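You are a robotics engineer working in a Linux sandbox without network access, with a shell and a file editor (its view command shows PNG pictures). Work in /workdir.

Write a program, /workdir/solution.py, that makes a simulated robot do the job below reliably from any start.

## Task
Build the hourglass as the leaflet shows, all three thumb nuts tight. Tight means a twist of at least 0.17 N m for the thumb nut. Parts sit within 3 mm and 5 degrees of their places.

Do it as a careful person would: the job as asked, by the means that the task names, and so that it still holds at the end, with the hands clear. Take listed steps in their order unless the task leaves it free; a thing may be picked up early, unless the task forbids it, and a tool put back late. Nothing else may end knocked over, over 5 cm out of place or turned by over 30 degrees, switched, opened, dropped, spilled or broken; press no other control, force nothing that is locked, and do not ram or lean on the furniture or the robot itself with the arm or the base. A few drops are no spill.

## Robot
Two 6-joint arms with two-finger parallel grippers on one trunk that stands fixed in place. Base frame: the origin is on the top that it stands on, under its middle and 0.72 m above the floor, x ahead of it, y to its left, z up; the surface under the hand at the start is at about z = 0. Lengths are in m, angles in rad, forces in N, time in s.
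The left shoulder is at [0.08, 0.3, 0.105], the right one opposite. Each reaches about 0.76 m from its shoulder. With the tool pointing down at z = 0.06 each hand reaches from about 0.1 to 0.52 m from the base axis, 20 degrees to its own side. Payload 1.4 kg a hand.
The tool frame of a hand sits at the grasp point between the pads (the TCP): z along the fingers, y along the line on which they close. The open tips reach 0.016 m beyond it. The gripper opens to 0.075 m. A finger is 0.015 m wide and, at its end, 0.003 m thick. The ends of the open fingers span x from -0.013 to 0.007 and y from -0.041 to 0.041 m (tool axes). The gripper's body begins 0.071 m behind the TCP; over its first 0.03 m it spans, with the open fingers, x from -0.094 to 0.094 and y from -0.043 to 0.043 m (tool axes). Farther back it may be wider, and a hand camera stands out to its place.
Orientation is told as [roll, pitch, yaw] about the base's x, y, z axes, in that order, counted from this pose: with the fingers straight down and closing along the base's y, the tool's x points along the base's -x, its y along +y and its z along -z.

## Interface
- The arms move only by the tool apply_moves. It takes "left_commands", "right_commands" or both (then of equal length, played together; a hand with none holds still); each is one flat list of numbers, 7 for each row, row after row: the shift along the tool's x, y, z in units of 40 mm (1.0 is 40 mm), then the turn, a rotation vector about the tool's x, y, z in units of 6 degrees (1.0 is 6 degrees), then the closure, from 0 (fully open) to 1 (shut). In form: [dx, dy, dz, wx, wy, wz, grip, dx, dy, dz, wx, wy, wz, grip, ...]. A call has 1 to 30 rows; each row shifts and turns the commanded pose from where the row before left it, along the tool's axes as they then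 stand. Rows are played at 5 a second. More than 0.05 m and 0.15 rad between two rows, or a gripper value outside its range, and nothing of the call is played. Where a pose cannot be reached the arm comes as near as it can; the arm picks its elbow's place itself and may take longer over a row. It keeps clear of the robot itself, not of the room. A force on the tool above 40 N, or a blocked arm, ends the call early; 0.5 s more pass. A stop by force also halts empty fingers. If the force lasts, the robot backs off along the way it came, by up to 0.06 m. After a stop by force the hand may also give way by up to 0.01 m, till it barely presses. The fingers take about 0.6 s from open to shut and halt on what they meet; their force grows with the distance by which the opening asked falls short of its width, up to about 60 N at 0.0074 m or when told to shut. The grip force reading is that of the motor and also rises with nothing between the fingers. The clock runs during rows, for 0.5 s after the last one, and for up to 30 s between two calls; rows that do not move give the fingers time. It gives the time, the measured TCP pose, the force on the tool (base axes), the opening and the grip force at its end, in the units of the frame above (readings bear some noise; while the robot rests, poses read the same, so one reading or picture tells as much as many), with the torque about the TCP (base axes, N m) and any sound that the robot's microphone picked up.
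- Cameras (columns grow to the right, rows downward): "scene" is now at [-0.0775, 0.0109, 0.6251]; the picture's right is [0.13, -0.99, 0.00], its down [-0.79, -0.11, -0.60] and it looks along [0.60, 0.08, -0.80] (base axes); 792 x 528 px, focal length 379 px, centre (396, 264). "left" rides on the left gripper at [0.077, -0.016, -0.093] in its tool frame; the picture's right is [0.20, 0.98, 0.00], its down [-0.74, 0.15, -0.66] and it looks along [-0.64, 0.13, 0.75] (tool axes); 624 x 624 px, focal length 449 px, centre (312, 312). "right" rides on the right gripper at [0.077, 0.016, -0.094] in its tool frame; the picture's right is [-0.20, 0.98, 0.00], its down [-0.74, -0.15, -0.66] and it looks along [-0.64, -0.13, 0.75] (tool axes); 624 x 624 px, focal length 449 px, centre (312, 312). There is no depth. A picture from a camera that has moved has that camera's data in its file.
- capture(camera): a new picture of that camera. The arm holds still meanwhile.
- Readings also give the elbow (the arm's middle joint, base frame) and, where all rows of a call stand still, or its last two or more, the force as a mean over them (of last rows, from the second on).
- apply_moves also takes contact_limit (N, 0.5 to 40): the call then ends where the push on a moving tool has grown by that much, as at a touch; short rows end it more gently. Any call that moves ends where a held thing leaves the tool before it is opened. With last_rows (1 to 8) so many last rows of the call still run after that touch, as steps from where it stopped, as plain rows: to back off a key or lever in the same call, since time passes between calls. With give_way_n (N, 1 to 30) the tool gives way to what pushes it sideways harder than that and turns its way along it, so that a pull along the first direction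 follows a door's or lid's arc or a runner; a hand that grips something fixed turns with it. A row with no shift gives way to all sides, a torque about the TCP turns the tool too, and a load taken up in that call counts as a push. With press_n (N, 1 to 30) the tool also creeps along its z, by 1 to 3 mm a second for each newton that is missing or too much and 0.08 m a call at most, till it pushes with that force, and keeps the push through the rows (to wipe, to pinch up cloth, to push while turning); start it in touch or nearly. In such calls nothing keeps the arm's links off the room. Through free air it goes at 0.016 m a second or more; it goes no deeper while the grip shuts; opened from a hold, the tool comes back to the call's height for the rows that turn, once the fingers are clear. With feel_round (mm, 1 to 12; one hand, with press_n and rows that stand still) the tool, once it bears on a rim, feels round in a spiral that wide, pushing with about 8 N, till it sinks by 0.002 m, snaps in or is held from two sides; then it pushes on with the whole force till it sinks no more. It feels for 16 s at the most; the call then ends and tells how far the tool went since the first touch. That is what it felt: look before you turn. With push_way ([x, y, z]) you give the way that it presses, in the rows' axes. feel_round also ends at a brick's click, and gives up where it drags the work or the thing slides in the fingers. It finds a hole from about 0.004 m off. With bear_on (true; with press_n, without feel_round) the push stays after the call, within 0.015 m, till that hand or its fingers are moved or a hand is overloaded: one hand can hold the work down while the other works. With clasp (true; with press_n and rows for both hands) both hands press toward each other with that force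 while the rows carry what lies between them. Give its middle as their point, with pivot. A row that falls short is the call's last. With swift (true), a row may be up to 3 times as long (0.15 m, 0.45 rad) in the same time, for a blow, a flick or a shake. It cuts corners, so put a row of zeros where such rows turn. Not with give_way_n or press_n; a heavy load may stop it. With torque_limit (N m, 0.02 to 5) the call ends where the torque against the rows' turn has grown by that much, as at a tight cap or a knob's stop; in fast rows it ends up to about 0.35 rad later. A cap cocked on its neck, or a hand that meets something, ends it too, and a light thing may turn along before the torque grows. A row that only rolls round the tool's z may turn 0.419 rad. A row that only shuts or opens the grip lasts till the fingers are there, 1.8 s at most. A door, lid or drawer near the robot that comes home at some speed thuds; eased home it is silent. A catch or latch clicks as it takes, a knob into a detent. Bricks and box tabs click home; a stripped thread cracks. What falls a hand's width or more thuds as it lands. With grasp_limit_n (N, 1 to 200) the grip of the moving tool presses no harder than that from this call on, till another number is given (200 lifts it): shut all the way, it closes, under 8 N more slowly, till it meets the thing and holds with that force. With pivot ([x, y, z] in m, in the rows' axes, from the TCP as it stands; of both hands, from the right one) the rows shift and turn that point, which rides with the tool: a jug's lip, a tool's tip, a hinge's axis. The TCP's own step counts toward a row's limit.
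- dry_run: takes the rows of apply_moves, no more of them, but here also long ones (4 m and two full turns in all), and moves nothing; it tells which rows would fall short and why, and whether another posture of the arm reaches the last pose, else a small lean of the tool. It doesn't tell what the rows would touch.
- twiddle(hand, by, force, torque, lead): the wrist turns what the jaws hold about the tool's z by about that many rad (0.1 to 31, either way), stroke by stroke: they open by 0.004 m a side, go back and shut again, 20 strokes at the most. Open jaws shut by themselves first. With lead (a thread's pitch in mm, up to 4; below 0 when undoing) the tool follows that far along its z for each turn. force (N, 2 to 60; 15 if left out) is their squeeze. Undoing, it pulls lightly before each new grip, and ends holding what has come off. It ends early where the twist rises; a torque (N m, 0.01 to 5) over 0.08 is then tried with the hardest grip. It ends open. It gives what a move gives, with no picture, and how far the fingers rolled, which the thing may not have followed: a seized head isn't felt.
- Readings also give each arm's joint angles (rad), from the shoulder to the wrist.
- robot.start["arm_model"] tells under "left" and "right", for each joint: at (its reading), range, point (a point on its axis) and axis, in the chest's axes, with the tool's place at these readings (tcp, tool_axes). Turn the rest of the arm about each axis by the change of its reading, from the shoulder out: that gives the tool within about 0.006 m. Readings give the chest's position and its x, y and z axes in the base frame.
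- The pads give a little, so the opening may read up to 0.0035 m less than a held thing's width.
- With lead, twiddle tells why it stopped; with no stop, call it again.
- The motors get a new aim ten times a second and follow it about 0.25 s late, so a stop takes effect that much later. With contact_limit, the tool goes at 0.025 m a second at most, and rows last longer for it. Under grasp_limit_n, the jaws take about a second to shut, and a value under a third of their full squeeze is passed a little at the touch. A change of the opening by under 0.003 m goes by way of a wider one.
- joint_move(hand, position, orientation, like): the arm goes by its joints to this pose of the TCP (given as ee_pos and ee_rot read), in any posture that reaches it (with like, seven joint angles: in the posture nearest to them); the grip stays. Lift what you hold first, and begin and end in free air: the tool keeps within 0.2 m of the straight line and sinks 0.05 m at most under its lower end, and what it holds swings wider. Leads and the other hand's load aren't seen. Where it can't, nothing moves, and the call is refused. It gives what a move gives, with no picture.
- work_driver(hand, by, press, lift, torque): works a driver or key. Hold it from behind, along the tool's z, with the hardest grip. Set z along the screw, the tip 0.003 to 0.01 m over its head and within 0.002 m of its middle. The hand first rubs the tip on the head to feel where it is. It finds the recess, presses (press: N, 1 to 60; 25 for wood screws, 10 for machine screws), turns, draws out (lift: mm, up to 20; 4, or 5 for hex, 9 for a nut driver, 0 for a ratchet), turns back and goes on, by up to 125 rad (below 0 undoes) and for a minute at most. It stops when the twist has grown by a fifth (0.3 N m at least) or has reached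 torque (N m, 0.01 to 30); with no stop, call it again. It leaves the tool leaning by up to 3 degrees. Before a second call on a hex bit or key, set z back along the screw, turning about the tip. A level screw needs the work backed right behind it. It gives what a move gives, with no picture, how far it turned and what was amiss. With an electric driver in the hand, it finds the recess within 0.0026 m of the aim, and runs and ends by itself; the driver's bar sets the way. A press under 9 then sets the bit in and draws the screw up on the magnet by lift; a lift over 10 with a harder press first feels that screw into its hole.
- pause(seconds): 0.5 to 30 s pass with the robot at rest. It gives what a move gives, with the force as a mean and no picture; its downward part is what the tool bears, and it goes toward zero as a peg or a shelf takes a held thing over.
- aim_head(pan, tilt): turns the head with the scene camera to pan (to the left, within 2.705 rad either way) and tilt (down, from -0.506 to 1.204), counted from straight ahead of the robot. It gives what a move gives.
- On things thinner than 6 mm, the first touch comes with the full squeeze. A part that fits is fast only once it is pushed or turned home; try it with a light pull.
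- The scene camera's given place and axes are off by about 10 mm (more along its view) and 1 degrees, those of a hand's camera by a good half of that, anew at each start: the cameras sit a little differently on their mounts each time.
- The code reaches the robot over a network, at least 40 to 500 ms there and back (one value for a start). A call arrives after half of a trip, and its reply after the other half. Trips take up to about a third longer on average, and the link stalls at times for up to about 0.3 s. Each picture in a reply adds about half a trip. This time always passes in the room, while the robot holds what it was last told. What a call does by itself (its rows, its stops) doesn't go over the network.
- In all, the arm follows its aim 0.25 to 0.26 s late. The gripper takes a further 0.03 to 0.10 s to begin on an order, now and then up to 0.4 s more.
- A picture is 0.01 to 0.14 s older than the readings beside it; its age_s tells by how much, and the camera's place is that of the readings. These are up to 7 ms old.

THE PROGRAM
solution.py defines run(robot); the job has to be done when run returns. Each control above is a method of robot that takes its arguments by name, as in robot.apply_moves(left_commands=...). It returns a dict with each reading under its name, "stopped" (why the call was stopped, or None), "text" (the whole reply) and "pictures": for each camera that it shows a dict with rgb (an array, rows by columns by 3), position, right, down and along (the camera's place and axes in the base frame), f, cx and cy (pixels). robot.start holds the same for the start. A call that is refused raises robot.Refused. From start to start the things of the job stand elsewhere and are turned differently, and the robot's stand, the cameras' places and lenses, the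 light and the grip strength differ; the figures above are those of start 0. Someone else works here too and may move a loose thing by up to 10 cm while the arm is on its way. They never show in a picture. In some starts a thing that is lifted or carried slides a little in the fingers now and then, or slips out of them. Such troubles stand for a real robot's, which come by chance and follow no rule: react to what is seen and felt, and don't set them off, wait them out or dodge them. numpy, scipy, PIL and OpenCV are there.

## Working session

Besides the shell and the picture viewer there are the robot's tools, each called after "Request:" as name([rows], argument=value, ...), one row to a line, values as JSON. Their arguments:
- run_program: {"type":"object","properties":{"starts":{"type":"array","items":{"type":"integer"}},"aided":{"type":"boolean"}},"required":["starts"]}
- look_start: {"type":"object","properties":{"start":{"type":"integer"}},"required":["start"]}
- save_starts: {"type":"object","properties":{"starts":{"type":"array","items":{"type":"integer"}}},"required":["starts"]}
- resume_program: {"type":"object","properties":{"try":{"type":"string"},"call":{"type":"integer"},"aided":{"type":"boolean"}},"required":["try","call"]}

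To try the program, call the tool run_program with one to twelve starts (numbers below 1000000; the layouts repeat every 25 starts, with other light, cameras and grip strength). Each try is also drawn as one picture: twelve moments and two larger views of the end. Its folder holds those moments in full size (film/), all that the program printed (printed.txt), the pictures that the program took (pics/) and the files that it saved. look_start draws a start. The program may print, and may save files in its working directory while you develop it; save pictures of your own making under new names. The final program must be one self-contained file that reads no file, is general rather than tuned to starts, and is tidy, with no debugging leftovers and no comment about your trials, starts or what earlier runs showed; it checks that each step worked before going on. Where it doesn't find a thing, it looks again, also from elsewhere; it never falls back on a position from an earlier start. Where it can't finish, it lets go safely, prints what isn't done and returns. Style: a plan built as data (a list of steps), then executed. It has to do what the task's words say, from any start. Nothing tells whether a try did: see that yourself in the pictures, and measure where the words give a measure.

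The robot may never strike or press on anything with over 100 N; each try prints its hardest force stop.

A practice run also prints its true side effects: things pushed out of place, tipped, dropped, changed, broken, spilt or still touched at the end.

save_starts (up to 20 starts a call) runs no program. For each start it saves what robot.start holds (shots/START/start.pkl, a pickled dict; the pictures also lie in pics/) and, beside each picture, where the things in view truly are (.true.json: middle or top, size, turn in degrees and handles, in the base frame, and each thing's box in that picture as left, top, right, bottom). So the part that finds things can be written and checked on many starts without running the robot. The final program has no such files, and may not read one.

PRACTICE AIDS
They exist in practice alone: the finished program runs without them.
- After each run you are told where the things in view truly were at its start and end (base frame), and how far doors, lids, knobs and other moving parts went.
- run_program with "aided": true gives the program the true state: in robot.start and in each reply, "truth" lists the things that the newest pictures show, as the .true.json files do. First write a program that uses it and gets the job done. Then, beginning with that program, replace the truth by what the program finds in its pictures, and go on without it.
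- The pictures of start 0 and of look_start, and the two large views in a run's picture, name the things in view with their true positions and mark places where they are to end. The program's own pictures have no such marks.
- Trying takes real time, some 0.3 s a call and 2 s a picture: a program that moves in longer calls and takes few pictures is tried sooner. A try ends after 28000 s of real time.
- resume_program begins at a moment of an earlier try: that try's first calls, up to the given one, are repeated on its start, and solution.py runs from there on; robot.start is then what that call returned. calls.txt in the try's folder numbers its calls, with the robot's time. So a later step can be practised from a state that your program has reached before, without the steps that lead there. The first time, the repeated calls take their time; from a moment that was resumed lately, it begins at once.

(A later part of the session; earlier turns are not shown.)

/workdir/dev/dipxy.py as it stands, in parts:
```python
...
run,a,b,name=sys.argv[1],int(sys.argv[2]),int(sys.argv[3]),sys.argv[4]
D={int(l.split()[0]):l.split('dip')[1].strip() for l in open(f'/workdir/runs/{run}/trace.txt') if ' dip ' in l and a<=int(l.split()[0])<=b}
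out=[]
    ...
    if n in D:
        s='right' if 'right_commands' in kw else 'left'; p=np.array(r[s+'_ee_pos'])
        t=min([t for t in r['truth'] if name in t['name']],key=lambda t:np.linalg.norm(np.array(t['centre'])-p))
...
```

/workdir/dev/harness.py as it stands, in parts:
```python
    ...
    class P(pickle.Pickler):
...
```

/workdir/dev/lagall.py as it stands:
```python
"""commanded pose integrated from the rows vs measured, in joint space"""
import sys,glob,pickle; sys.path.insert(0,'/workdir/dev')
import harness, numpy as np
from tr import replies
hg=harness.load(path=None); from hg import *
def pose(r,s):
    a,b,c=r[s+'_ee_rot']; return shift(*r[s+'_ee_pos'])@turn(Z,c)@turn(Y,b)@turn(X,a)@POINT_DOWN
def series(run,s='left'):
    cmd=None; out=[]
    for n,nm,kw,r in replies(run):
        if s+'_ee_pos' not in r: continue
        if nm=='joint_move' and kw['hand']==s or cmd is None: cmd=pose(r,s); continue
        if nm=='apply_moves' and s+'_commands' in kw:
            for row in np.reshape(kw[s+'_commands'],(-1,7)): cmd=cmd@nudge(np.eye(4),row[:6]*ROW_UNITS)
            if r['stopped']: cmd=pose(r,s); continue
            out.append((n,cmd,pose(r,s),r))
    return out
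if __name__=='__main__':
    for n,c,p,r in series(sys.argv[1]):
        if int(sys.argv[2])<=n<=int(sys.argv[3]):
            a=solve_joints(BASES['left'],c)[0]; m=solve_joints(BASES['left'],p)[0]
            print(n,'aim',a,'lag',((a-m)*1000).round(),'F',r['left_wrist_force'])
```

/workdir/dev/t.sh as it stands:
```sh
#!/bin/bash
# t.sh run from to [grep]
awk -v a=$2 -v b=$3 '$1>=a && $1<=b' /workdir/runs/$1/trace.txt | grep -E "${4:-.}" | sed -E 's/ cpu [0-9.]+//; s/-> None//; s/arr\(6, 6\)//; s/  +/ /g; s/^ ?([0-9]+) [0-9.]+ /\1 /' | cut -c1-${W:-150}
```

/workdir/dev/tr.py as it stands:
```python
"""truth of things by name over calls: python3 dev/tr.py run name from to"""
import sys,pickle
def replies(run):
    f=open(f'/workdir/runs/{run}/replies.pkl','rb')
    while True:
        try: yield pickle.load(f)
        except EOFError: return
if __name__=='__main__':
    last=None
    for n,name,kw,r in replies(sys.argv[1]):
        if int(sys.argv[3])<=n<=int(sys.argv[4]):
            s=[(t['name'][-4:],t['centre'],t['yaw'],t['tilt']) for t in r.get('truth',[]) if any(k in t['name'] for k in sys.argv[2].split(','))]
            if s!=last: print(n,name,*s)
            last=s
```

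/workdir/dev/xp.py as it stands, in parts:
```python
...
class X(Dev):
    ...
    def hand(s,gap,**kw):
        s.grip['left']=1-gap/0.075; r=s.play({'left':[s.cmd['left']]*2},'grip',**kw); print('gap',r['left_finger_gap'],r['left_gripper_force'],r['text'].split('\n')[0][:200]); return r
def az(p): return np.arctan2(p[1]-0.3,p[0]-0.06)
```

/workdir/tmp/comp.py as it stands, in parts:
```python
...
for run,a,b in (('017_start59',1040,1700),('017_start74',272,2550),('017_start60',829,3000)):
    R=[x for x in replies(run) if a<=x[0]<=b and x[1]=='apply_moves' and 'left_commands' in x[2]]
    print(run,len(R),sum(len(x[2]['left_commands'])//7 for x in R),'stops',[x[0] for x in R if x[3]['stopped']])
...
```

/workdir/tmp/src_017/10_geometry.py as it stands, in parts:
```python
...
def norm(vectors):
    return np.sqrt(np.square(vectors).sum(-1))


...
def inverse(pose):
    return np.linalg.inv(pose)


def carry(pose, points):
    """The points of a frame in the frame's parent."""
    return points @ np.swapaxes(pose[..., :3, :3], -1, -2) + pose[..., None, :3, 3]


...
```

```bash
cd /workdir; W=170 dev/t.sh 017_start55 690 767 'dip|is_on|look|PRINT|release|glide|travel|step|STOP|take|shut' | cut -c1-140 ; python3 dev/tr.py 017_start55 column,foot 700 767 | cut -c1-200 | sed 's/apply_moves//; s/, 0\./,./g' | awk 'NR%2==0' | head -14
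```

```text
692 look left bulb(2,-1,-0) colu(2,-1,-0) ring(3,-1,0) colu(2,1,-5 t1/8)
700 look left foot(2,-1,-0) bulb(2,-1,0) colu(2,-1,-0) ring(3,-1,0) colu(2,1,-5 t1/8)
703 look left foot(2,-1,-0) bulb(2,-1,0) colu(2,-1,-0) ring(3,-1,0) colu(2,1,-5 t0/8)
706 look left foot(2,-1,-0) bulb(2,-1,0) colu(2,-1,-0) ring(3,-1,0) colu(3,1,-5 t1/8)
711 look left foot(2,-1,-0) bulb(2,-1,0) colu(2,-1,-0) ring(3,-1,0) colu(5,4,-7 t2/8)
712 dip [-0.003 0. ] 0.006 0.002437 [-0.007 0.031 -0.023 0.02 -0.02 0.004]
713 dip [-0.003 0. ] 0.01 0.009356 [-0.006 0.022 -0.023 0.02 -0.02 0.005]
714 look left foot(2,-1,-0) bulb(2,-1,0) colu(2,-1,-0) ring(3,-1,0) colu(5,4,-7 t3/8)
714 is_on [ 1.66 -0.403 131.906] 9.094
718 STOPPED apply_moves stopped in row 10 (left hand): the force on the tool passed its limit at 40 N (the readings are from after the stop)
719 glide arr(1, 4, 4) 0.011 -> EXC calls 5
719 PRINT the left arm was stopped: stopped in row 10 (left hand): the force on the tool passed its limit at 40 N (the readings are from aft
721 === step 9 put a column on rod 2
723 travel [-0.533 -0.13 1.548 1.026 -0.278 -0.334] calls 2
724 look left foot(3,-1,-0) leaf(5,-3,0) boar(1,-4,-0) plan bulb(3,-1,0) colu(1,-2,-3) colu(2,-1,-0) colu(9,1,-6 t0/6) ring(3,-1,0)
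726 glide arr(2, 4, 4) 0.011 calls 2
727 look left foot(3,-1,-0) bulb(3,-1,-0) colu(2,-1,-0) ring(3,-1,0) colu(9,2,-7 t1/7)
729 look left foot(3,-1,-0) bulb(3,-1,-0) colu(2,-1,-0) ring(3,-1,0) colu(9,1,-6 t1/7)
731 look left foot(3,-1,-0) bulb(3,-1,-0) colu(2,-1,-0) ring(3,-1,0) colu(9,1,-6 t0/6)
736 look left foot(3,-1,-0) bulb(3,-1,-0) colu(2,-1,-0) ring(3,-1,0) colu(8,1,-6 t1/6)
744 look left foot(3,-1,-0) bulb(3,-1,-0) colu(2,-1,-0) ring(3,-1,0) colu(9,1,-7 t2/7)
745 dip [0. 0.] 0.006 0.007661 [ 0.003 0.02 0.007 -0.01 -0.007 -0.008]
746 look left foot(3,-1,-0) bulb(3,-1,-0) colu(2,-1,-0) ring(3,-1,0) colu(9,1,-7 t2/8)
746 is_on [ 1.681 -0.565 133.611] 7.389
748 glide arr(1, 4, 4) 0.011 calls 2
748 release left column
752 look left foot(3,-2,-0) leaf(5,-4,0) !boar(1,-4,-0) plan bulb(3,-1,-0) colu(1,-2,-3) coll(3,-1,-1) colu(2,-1,-0) coll(3,-2,-0) coll(3,-2
754 travel [-0.53 -0.362 2.056 0.952 -0.271 -1.857] None calls 2
755 look left foot(3,-2,-0) plan bulb(3,-1,-0) colu(1,-2,-3) colu(2,-1,-0) coll(3,-2,-0) !colu(-53,-69,-0) coll(3,-2,-0) ring(3,-1,0)
757 travel [ 0.318 0.017 2.184 1.036 1.045 -1.809] None calls 2
758 look left foot(2,-2,-0) top(-0,-2,-0) bulb(2,-1,0) coll(2,-1,-1) nut(-1,-3,0) colu(1,-1,-0) nut(1,-2,0) !colu(-54,-69,-0) coll(2,-2,-0) 
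762 travel [-0.158 -0.067 1.747 1.087 0.424 0.459] None calls 4
763 look left foot(2,-2,-0) top(-0,-2,-0) leaf(5,-4,0) bulb(2,-1,0) coll(1,-1,-1) colu(1,-1,-0) !colu(-54,-69,-0) coll(2,-2,-0)
765 travel [-0.08 -0.151 1.727 1.43 0.361 0.158] None calls 2
766 look left foot(2,-2,-0) top(-0,-2,-0) leaf(4,-4,0) boar(0,-4,-0) bulb(2,-1,-0) colu(1,-2,-3) coll(2,-2,-0) coll(2,-2,-0) nut(0,-1,0) rin
766 PRINT the walnut column has not stayed in its place; trying again
767 === step 9 put a column on rod 2
767 take left column Grip <1.4 >
701  ('foot', [0.421,.176,.092], -9.0, 0) ('lumn', [0.647,.411,.067], -154.0, 0) ('lumn', [0.372,.154,.253], -121.0, 8) ('lumn', [0.428,.226,.102], 134.0, 0)
704  ('foot', [0.421,.176,.092], -9.0, 0) ('lumn', [0.647,.411,.067], -154.0, 0) ('lumn', [0.37,.155,.253], -122.0, 8) ('lumn', [0.428,.226,.102], 134.0, 0)
707  ('foot', [0.421,.176,.092], -9.0, 0) ('lumn', [0.647,.411,.067], -154.0, 0) ('lumn', [0.37,.155,.252], -121.0, 8) ('lumn', [0.428,.226,.102], 134.0, 0)
709  ('foot', [0.421,.176,.092], -9.0, 0) ('lumn', [0.647,.411,.067], -154.0, 0) ('lumn', [0.371,.154,.251], -120.0, 8) ('lumn', [0.428,.226,.102], 134.0, 0)
712  ('foot', [0.421,.176,.092], -9.0, 0) ('lumn', [0.647,.411,.067], -154.0, 0) ('lumn', [0.372,.154,.247], -119.0, 8) ('lumn', [0.428,.226,.102], 134.0, 0)
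716  ('foot', [0.421,.176,.092], -9.0, 0) ('lumn', [0.647,.411,.067], -154.0, 0) ('lumn', [0.374,.149,.209], -123.0, 6) ('lumn', [0.428,.226,.102], 134.0, 0)
719 joint_move ('foot', [0.42,.176,.092], -9.0, 0) ('lumn', [0.647,.411,.067], -154.0, 0) ('lumn', [0.383,.145,.187], -123.0, 8) ('lumn', [0.428,.225,.102], 134.0, 0)
722 dry_run ('foot', [0.42,.176,.092], -9.0, 0) ('lumn', [0.647,.411,.067], -154.0, 0) ('lumn', [0.322,.117,.252], -123.0, 7) ('lumn', [0.428,.225,.102], 134.0, 0)
724 capture ('foot', [0.42,.176,.092], -9.0, 0) ('lumn', [0.647,.411,.067], -154.0, 0) ('lumn', [0.368,.154,.265], -163.0, 6) ('lumn', [0.428,.225,.102], 134.0, 0)
728  ('foot', [0.42,.176,.092], -9.0, 0) ('lumn', [0.647,.411,.067], -154.0, 0) ('lumn', [0.367,.156,.253], -162.0, 7) ('lumn', [0.428,.225,.102], 134.0, 0)
732  ('foot', [0.42,.176,.092], -9.0, 0) ('lumn', [0.647,.411,.067], -154.0, 0) ('lumn', [0.366,.156,.253], -162.0, 7) ('lumn', [0.428,.225,.102], 134.0, 0)
734  ('foot', [0.42,.176,.092], -9.0, 0) ('lumn', [0.647,.411,.067], -154.0, 0) ('lumn', [0.367,.158,.253], -160.0, 6) ('lumn', [0.428,.225,.102], 134.0, 0)
737  ('foot', [0.42,.176,.092], -9.0, 0) ('lumn', [0.647,.411,.067], -154.0, 0) ('lumn', [0.367,.157,.253], -159.0, 7) ('lumn', [0.428,.225,.102], 134.0, 0)
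741  ('foot', [0.42,.176,.092], -9.0, 0) ('lumn', [0.647,.411,.067], -154.0, 0) ('lumn', [0.367,.159,.253], -158.0, 6) ('lumn', [0.428,.225,.102], 134.0, 0)
```

```bash
cd /workdir; cat > dev/inhand.py <<'E'
"""true centre of the held thing in the read tool frame: inhand.py run from to name"""
import sys; sys.path.insert(0,'/workdir/dev')
from lagall import *
run,a,b,name=sys.argv[1],int(sys.argv[2]),int(sys.argv[3]),sys.argv[4]
tr={}
for l in open(f'/workdir/runs/{run}/trace.txt'):
    p=l.split()
    if p and p[0].isdigit() and len(p)>2 and p[2] in('dip','travel','glide','shut','settle'): tr[int(p[0])]=p[2]
last=None
for n,nm,kw,r in replies(run):
    if a<=n<=b and nm=='apply_moves':
        s='right' if 'right_commands' in kw else 'left'; P=pose(r,s)
        t=min([t for t in r['truth'] if name in t['name']],key=lambda t:norm(np.array(t['centre'])-P[:3,3]))
        c=carry(inverse(P),np.array([t['centre']]))[0]*1000
        if last is None or norm(c-last)>float(sys.argv[5]): print(n,tr.get(n,''),c.round(),t['tilt'],'z',t['centre'][2],'gf',r[s+'_gripper_force'],end=' | '); last=c
print()
E
grep -E "shut|release" runs/017_start55/trace.txt | awk '$1>400' | head -4 | cut -c1-80; python3 dev/inhand.py 017_start55 455 715 column 1.6; grep -E "shut|release" runs/017_start65/trace.txt | awk '$1>820' | head -2| cut -c1-80;  python3 dev/inhand.py 017_start65 840 1040 column 1.6; grep -E "shut|release" runs/017_start61/trace.txt | awk '$1>1120' | head -6| cut -c1-80; python3 dev/inhand.py 017_start61 1300 1385 column 1.6
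```

```text
 748 1158.7 release left column
 787 1234.1   shut 20 -> None calls 1 cpu 0.0 gap 15.7
1024 1555.5 release left column
1048 1599.9   shut 20 -> None calls 1 cpu 0.0 gap 15.2
455  [-8.  0. -6.] 2 z 0.251 gf 16.1 | 465 glide [-7. -1. -7.] 2 z 0.252 gf 16.2 | 476 dip [-8.  0. -7.] 4 z 0.243 gf 15.7 | 485 settle [-7. -1. -7.] 2 z 0.249 gf 16.4 | 489 dip [-8.  0. -7.] 5 z 0.243 gf 17.0 | 491  [-7. -1. -7.] 3 z 0.251 gf 15.5 | 520  [-6. -1. -4.] 5 z 0.244 gf 16.2 | 539 glide [-7.  1. -4.] 2 z 0.249 gf 16.1 | 570 glide [-6. -1. -5.] 4 z 0.251 gf 15.8 | 680 glide [-8.  1. -4.] 8 z 0.253 gf 16.5 | 
 836 1073.7   shut 20 -> None calls 1 cpu 0.0 gap 16.2
1040 1307.8 release left column
841 travel [-7.  2.  1.] 1 z 0.245 gf 19.1 | 862 dip [-9.  1.  1.] 6 z 0.242 gf 18.4 | 863  [-8.  0.  3.] 6 z 0.244 gf 18.7 | 924 dip [-10.   1.   3.] 4 z 0.243 gf 16.9 | 925  [-9. -0.  4.] 3 z 0.247 gf 17.2 | 928  [-9.  1.  3.] 4 z 0.244 gf 16.9 | 937  [-10.  -0.   4.] 4 z 0.244 gf 16.4 | 945  [-10.   1.   3.] 5 z 0.245 gf 16.6 | 952 glide [-8.  2.  3.] 5 z 0.247 gf 16.3 | 969  [-8.  1.  5.] 8 z 0.244 gf 19.6 | 979  [-9.  3.  4.] 8 z 0.245 gf 20.2 | 994  [-8.  1.  5.] 9 z 0.244 gf 19.7 | 998  [-9.  2.  4.] 9 z 0.245 gf 19.6 | 1010  [-10.   1.   5.] 11 z 0.246 gf 20.4 | 1013  [-9.  2.  5.] 11 z 0.244 gf 20.4 | 1040 glide [-26.   3.   1.] 30 z 0.232 gf 21.7 | 
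1142 1432.6   shut 20 -> None calls 1 cpu 0.0 gap 16.2
1274 1569.6 release left column
1302 1619.1   shut 20 -> None calls 1 cpu 0.0 gap 16.1
1379 1712.0 release left column
1413 1769.5   shut 20 -> None calls 1 cpu 0.0 gap 15.4
1460 1827.9 release left column
1300 settle [-15.  -2.   1.] 0 z 0.067 gf 0.1 | 1304 glide [ 2. -1. 12.] 1 z 0.078 gf 21.0 | 1307 travel [2. 1. 9.] 3 z 0.243 gf 21.1 | 1318  [ 4. -1.  6.] 2 z 0.232 gf 20.8 | 1321  [3. 0. 8.] 2 z 0.23 gf 20.8 | 1328  [ 5. -2.  6.] 1 z 0.227 gf 20.3 | 1339 dip [ 4. -1.  4.] 7 z 0.227 gf 20.9 | 1351 glide [ 4. -1.  6.] 2 z 0.235 gf 20.9 | 1355  [ 5. -2.  4.] 4 z 0.235 gf 20.1 | 1364  [ 4. -1.  5.] 4 z 0.234 gf 20.4 | 1379 glide [-73.  -7. -10.] 1 z 0.187 gf 18.4 | 1380  [ 6. -5.  7.] 0 z 0.102 gf 0.0 | 1382  [ 1. -8. 78.] 0 z 0.102 gf 0.0 | 1385 travel [-22.   2. 102.] 0 z 0.102 gf 0.1 | 
```

```bash
cd /workdir; for s in 50 51 59 63 66 68 71; do echo "== $s"; grep -E " tight |=== step 1[567]" runs/017_start$s/trace.txt | awk '/===/{printf "\n %s:", $5} / tight /{printf " %.2f/%.0f", $4,$6}' | cut -c1-260; echo; done; python3 dev/moved.py 2>&1 | tail -3; cat dev/moved.py
```

```text
== 50

 15: 0.36/1 0.34/-0
 16: 0.39/-0 0.52/-1
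 17: 0.37/-0 0.50/-1

== 51

 15: 0.29/0 0.38/-0
 16: 0.40/-0 0.52/-0
 17: 0.05/0 0.04/-0 0.03/0 0.04/-0 0.08/1 0.02/0 0.04/-1 0.03/0 0.08/0 0.06/-0 0.02/-0 0.04/-0 0.05/0 0.05/0 0.06/-0 0.05/-0 0.05/1 0.05/1 0.06/-0 0.06/0 0.05/0 0.03/0 0.06/-0 0.06/-1 0.13/-1 0.16/-0 0.30/0 0.42/-1

== 59

 15: 0.41/-0 0.52/-3
 16: 0.46/-1
 17: 0.42/-0 0.49/-1

== 63

 15: 0.44/-1
 16: 0.33/0 0.42/-0
 17: 0.42/0 0.56/-0

== 66

 15: 0.30/-2 0.28/-8
 16: 0.32/-1 0.50/-3
 17: 0.46/0

== 68

 15: 0.32/0 0.49/-0
 16: 0.33/0 0.55/-2
 17: 0.42/-0 0.63/-1

== 71

 15: 0.27/-0 0.41/-0
 16: 0.36/-0 0.58/-2
 17: 0.36/0 0.56/-2

import sys,glob; sys.path.insert(0,'/workdir/dev')
import numpy as np
from tr import replies
for d in sorted(sum((glob.glob('/workdir/runs/%s_start*'%a) for a in sys.argv[1:]),[])):
    run=d.split('/')[-1]; last={}; out=[]; hand=None
    for n,name,kw,r in replies(run):
        if 'left_ee_pos' in r: hand=[np.array(r[s+'_ee_pos']) for s in ('left','right')]
        T=r.get('truth',[])
        cur={}
        for t in T: cur.setdefault(t['name'],[]).append(np.array(t['centre']))
        for k,cs in cur.items():
            for c in cs:
                known=last.setdefault(k,[])
                if n>45 and c[2]<.08 and known and min(np.linalg.norm(c-o) for o in known)>.015 and min(np.linalg.norm(c-h) for h in hand)>.09: out.append('%d:%s%s'%(n,k.split()[-1],(c*1000).astype(int)))
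                if not known or min(np.linalg.norm(c-o) for o in known)>.002: known.append(c)
    print(run,len(out),*out[:7])
```

```bash
cd /workdir; python3 dev/moved.py 017 | cut -c1-200; W=160 dev/t.sh 017_start55 172 190 'look|PRINT|take|forget|discover|search' ; W=160 dev/t.sh 017_start60 268 290 'look|PRINT|take|forget|discover|search'
```

```text
017_start50 2 461:collar[403 171  31] 483:column[473 324  15]
017_start51 1 420:collar[456 114  31]
017_start55 18 174:collar[127  -7  13] 323:collar[461 144  31] 751:column[290 283   8] 1024:collar[398 101  50] 1024:collar[411 187  48] 1024:collar[478 133  32] 1025:column[422 -56  15]
017_start59 1 331:collar[473 221  31]
017_start60 1 411:collar[437 102  31]
017_start61 3 1025:collar[417  89  31] 1120:collar[499 121  31] 1460:collar[424 160  33]
017_start63 1 500:collar[394 126  31]
017_start65 4 303:collar[509 180  31] 462:collar[470 100  31] 1040:collar[435 192  34] 1186:column[358 182   8]
017_start66 1 385:collar[447  95  31]
017_start68 1 236:collar[491 136  31]
017_start71 1 363:collar[465 231  31]
017_start74 1 225:collar[420  25  31]
172 look left top(0,-2,-0) coll(1,-2,-0) nut(-0,-3,0)
176 look left !coll(80,32,-0) nut(-0,-3,0) nut(2,-2,0)
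181 look left top(0,-2,-0) !coll(80,32,-1) nut(-0,-3,0) nut(1,-2,0)
181 forget collar calls 0
181 discover collar [128. -8. 13.](1,-1,-0)
181 PRINT the brass collar was not where it had been seen; trying again
182 take left collar Grip <0.6 >
185 look left coll(0,-1,-1) nut(-0,-3,0)
188 look left coll(0,-1,-1) nut(-0,-3,0)
271 look left boar(-2,8,-0) colu(-2,7,0) colu(-1,8,0) colu(-2,8,-0) coll(-3,7,-0)
274 look left colu(-2,8,0) colu(-2,8,0) !coll(-43,-35,-0)
277 look left boar(-2,8,-0) colu(-2,7,1) colu(-2,8,0) colu(-2,8,0) !coll(-43,-35,-0)
277 forget collar calls 0
277 discover collar True [0.42 0.299 0.013]
279 search collar [0.42 0.299 0.013]
282 look left foot(-0,6,-0) boar(-2,8,-0) bulb(-0,6,0) colu(-2,7,1) colu(-2,8,0) ring(0,7,-0)
282 discover collar [459. 342. 12.](-4,8,-1)
282 PRINT the brass collar was not where it had been seen; trying again
283 take left collar Grip <0.1 >
286 look left boar(-2,8,-0) colu(-2,8,-0) colu(-3,8,0) coll(-3,8,-0)
289 look left colu(-3,8,0) coll(-4,7,-1)
```

```bash
cd /workdir; W=150 dev/t.sh 017_start59 672 722 'look|PRINT|release|press|locate|is_on|dip|cover' ; python3 dev/tr.py 017_start59 top,ring 684 722 | sed 's/apply_moves//; s/, 0\./,./g' | cut -c1-150 | head
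```

```text
673 look left bulb(-4,6,0) colu(-5,5,-0) colu(-3,6,0) top(-2,6,-1)
680 look left bulb(-4,6,0) colu(-5,5,-0) colu(-3,6,-0) top(-2,6,-2)
681 dip [0. 0.] 0.006 0.007758 [-0.004 0.023 -0.014 0.003 -0.011 -0.011]
682 look left bulb(-4,6,0) colu(-5,5,-0) colu(-3,6,-0) top(-2,6,-1 t3/3)
682 is_on [ 2.663 -0.268 15.159] 7.841
684 release left top
687 locate top
688 look left top(-1,7,-1 t6/6) leaf(3,8,0)
688 press_down top
693 locate top
694 look left foot(-5,5,-1) top(-4,6,0 t6/6) leaf(3,8,0) boar(-8,10,-0) coll(-6,5,-0)
694 press_down top
698 locate top
699 look left top(-3,6,0 t6/6)
699 press_down top
705 look left foot(-5,5,-1) top(-4,6,-0 t6/6) leaf(3,8,0) bulb(-0,5,1) coll(-6,5,-0) coll(-4,5,-0)
710 look left top(-4,7,0 t6/6) boar(-8,10,-0) plan bulb(1,5,1 t4/0) colu(-3,6,-0) coll(-6,5,-0) coll(-4,5,-0)
710 PRINT no marble top can be taken as it lies; trying again
710 recover top
712 cover top
712 locate top
713 look left top(-4,7,0 t6/6) boar(-8,10,-0) plan colu(-3,6,-0) coll(-6,5,-0)
713 press_down top
720 locate top
721 look left top(-3,6,-0 t6/6) bulb(1,4,2 t4/0)
721 press_down top
684  ('ring', [0.422,.227,.019], 14.0, 0) ('ring', [0.421,.228,.161], -131.0, 1) (' top', [0.422,.226,.173], -95.0, 0)
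685  ('ring', [0.422,.227,.019], 14.0, 0) ('ring', [0.42,.228,.162], -132.0, 3) (' top', [0.422,.226,.171], -96.0, 6)
693  ('ring', [0.422,.227,.019], 14.0, 0) ('ring', [0.421,.228,.162], -131.0, 4) (' top', [0.422,.226,.171], -96.0, 6)
702  ('ring', [0.422,.227,.019], 14.0, 0) ('ring', [0.422,.228,.162], -131.0, 3) (' top', [0.423,.226,.171], -96.0, 6)
720  ('ring', [0.422,.227,.019], 14.0, 0) ('ring', [0.422,.228,.162], -131.0, 3) (' top', [0.423,.227,.171], -96.0, 6)
```

```bash
cd /workdir; cat > dev/tops.py <<'E'
"""top step: true offsets of bulb, upper cork, top from the foot at each release/press"""
import sys,glob,re; sys.path.insert(0,'/workdir/dev')
import numpy as np
from tr import replies
for d in sorted(glob.glob('/workdir/runs/%s_start*'%sys.argv[1])):
    run=d.split('/')[-1]; ev={}; on=False
    for l in open(d+'/trace.txt'):
        if '=== step 11' in l and not on: on=True; ev[int(l.split()[0])]='start'
        if '=== step 12' in l and on: ev[int(l.split()[0])]='end'; break
        if on:
            for k in ('release','press_down',' take ','PRINT'):
                if k in l: ev[int(l.split()[0])]=k.strip()[:5]
    if not ev: continue
    K={}; out=[]
    for n,nm,kw,r in replies(run):
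        for t in r.get('truth',[]):
            k=t['name'].split()[-1]
            if k=='ring' and t['centre'][2]<.1: continue
            K[k]=t
        if n in ev:
            f=np.array(K['foot']['centre'])*[1,1,0]; o=lambda k:'%d,%d,%d/%d'%(*np.round((np.array(K[k]['centre'])-f)*1000),K[k]['tilt'])
            out.append('%d %s r%s'%(n,ev[n],o('ring'))+(' b'+o('bulb') if ev[n]=='start' else ' t'+o('top') if K['top']['centre'][2]>.1 else ''))
    print(run[-2:],' | '.join(out))
E
python3 dev/tops.py 017
```

```text
50 857 take r0,-1,161/0 | 914 relea r1,-1,161/0 t1,1,171/1 | 919 end r0,0,161/0 t-1,0,167/0
51 798 take r-1,1,161/0 | 856 relea r-1,1,161/0 t0,0,178/2 | 866 PRINT r0,0,161/0 t1,1,167/0 | 870 end r0,0,161/0 t1,1,167/0
59 636 take r-2,1,161/0 | 684 relea r-2,1,161/1 t-1,-1,173/0 | 688 press r-3,1,162/3 t-1,-1,171/6 | 694 press r-2,1,162/4 t-1,-1,171/6 | 699 press r-2,1,162/4 t-1,-1,171/6 | 710 PRINT r-1,1,162/3 t0,-1,171/6 | 713 press r-1,1,162/3 t0,-1,171/6 | 721 press r-1,1,162/3 t0,0,171/6 | 725 press r-1,2,162/3 t0,0,171/6 | 728 take r-1,2,162/3 t0,0,171/6 | 774 relea r-1,1,161/0 t-1,0,169/1 | 778 end r0,0,161/0 t-1,1,167/0
63 691 take r1,0,161/0 | 731 relea r2,-1,162/5 t1,-1,173/1 | 735 press r2,0,162/3 t0,0,171/6 | 742 end r2,-1,161/0 t1,0,167/0
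66 568 take r1,1,161/0 | 864 PRINT r1,1,161/0 t0,-1,193/1 | 873 PRINT r1,1,161/0 t-4,-3,201/4 | 894 take r1,1,161/0 | 935 relea r1,1,161/0 t0,1,181/3 | 945 PRINT r1,1,161/0 t-1,0,167/0 | 948 end r1,1,161/0 t-1,0,167/0
68 1671 take r0,0,161/0 | 1722 relea r0,0,161/0 t0,0,176/2 | 1732 PRINT r0,0,161/0 t0,0,167/0 | 1736 end r0,0,161/0 t0,0,167/0
71 1222 take r-1,-1,161/0 | 1497 PRINT r-1,-1,161/0 t-2,-1,199/0 | 1635 relea r-1,-1,161/0 t0,0,180/1 | 1645 PRINT r-1,-1,161/0 t0,0,167/0 | 1648 end r-1,-1,161/0 t0,0,167/0
```

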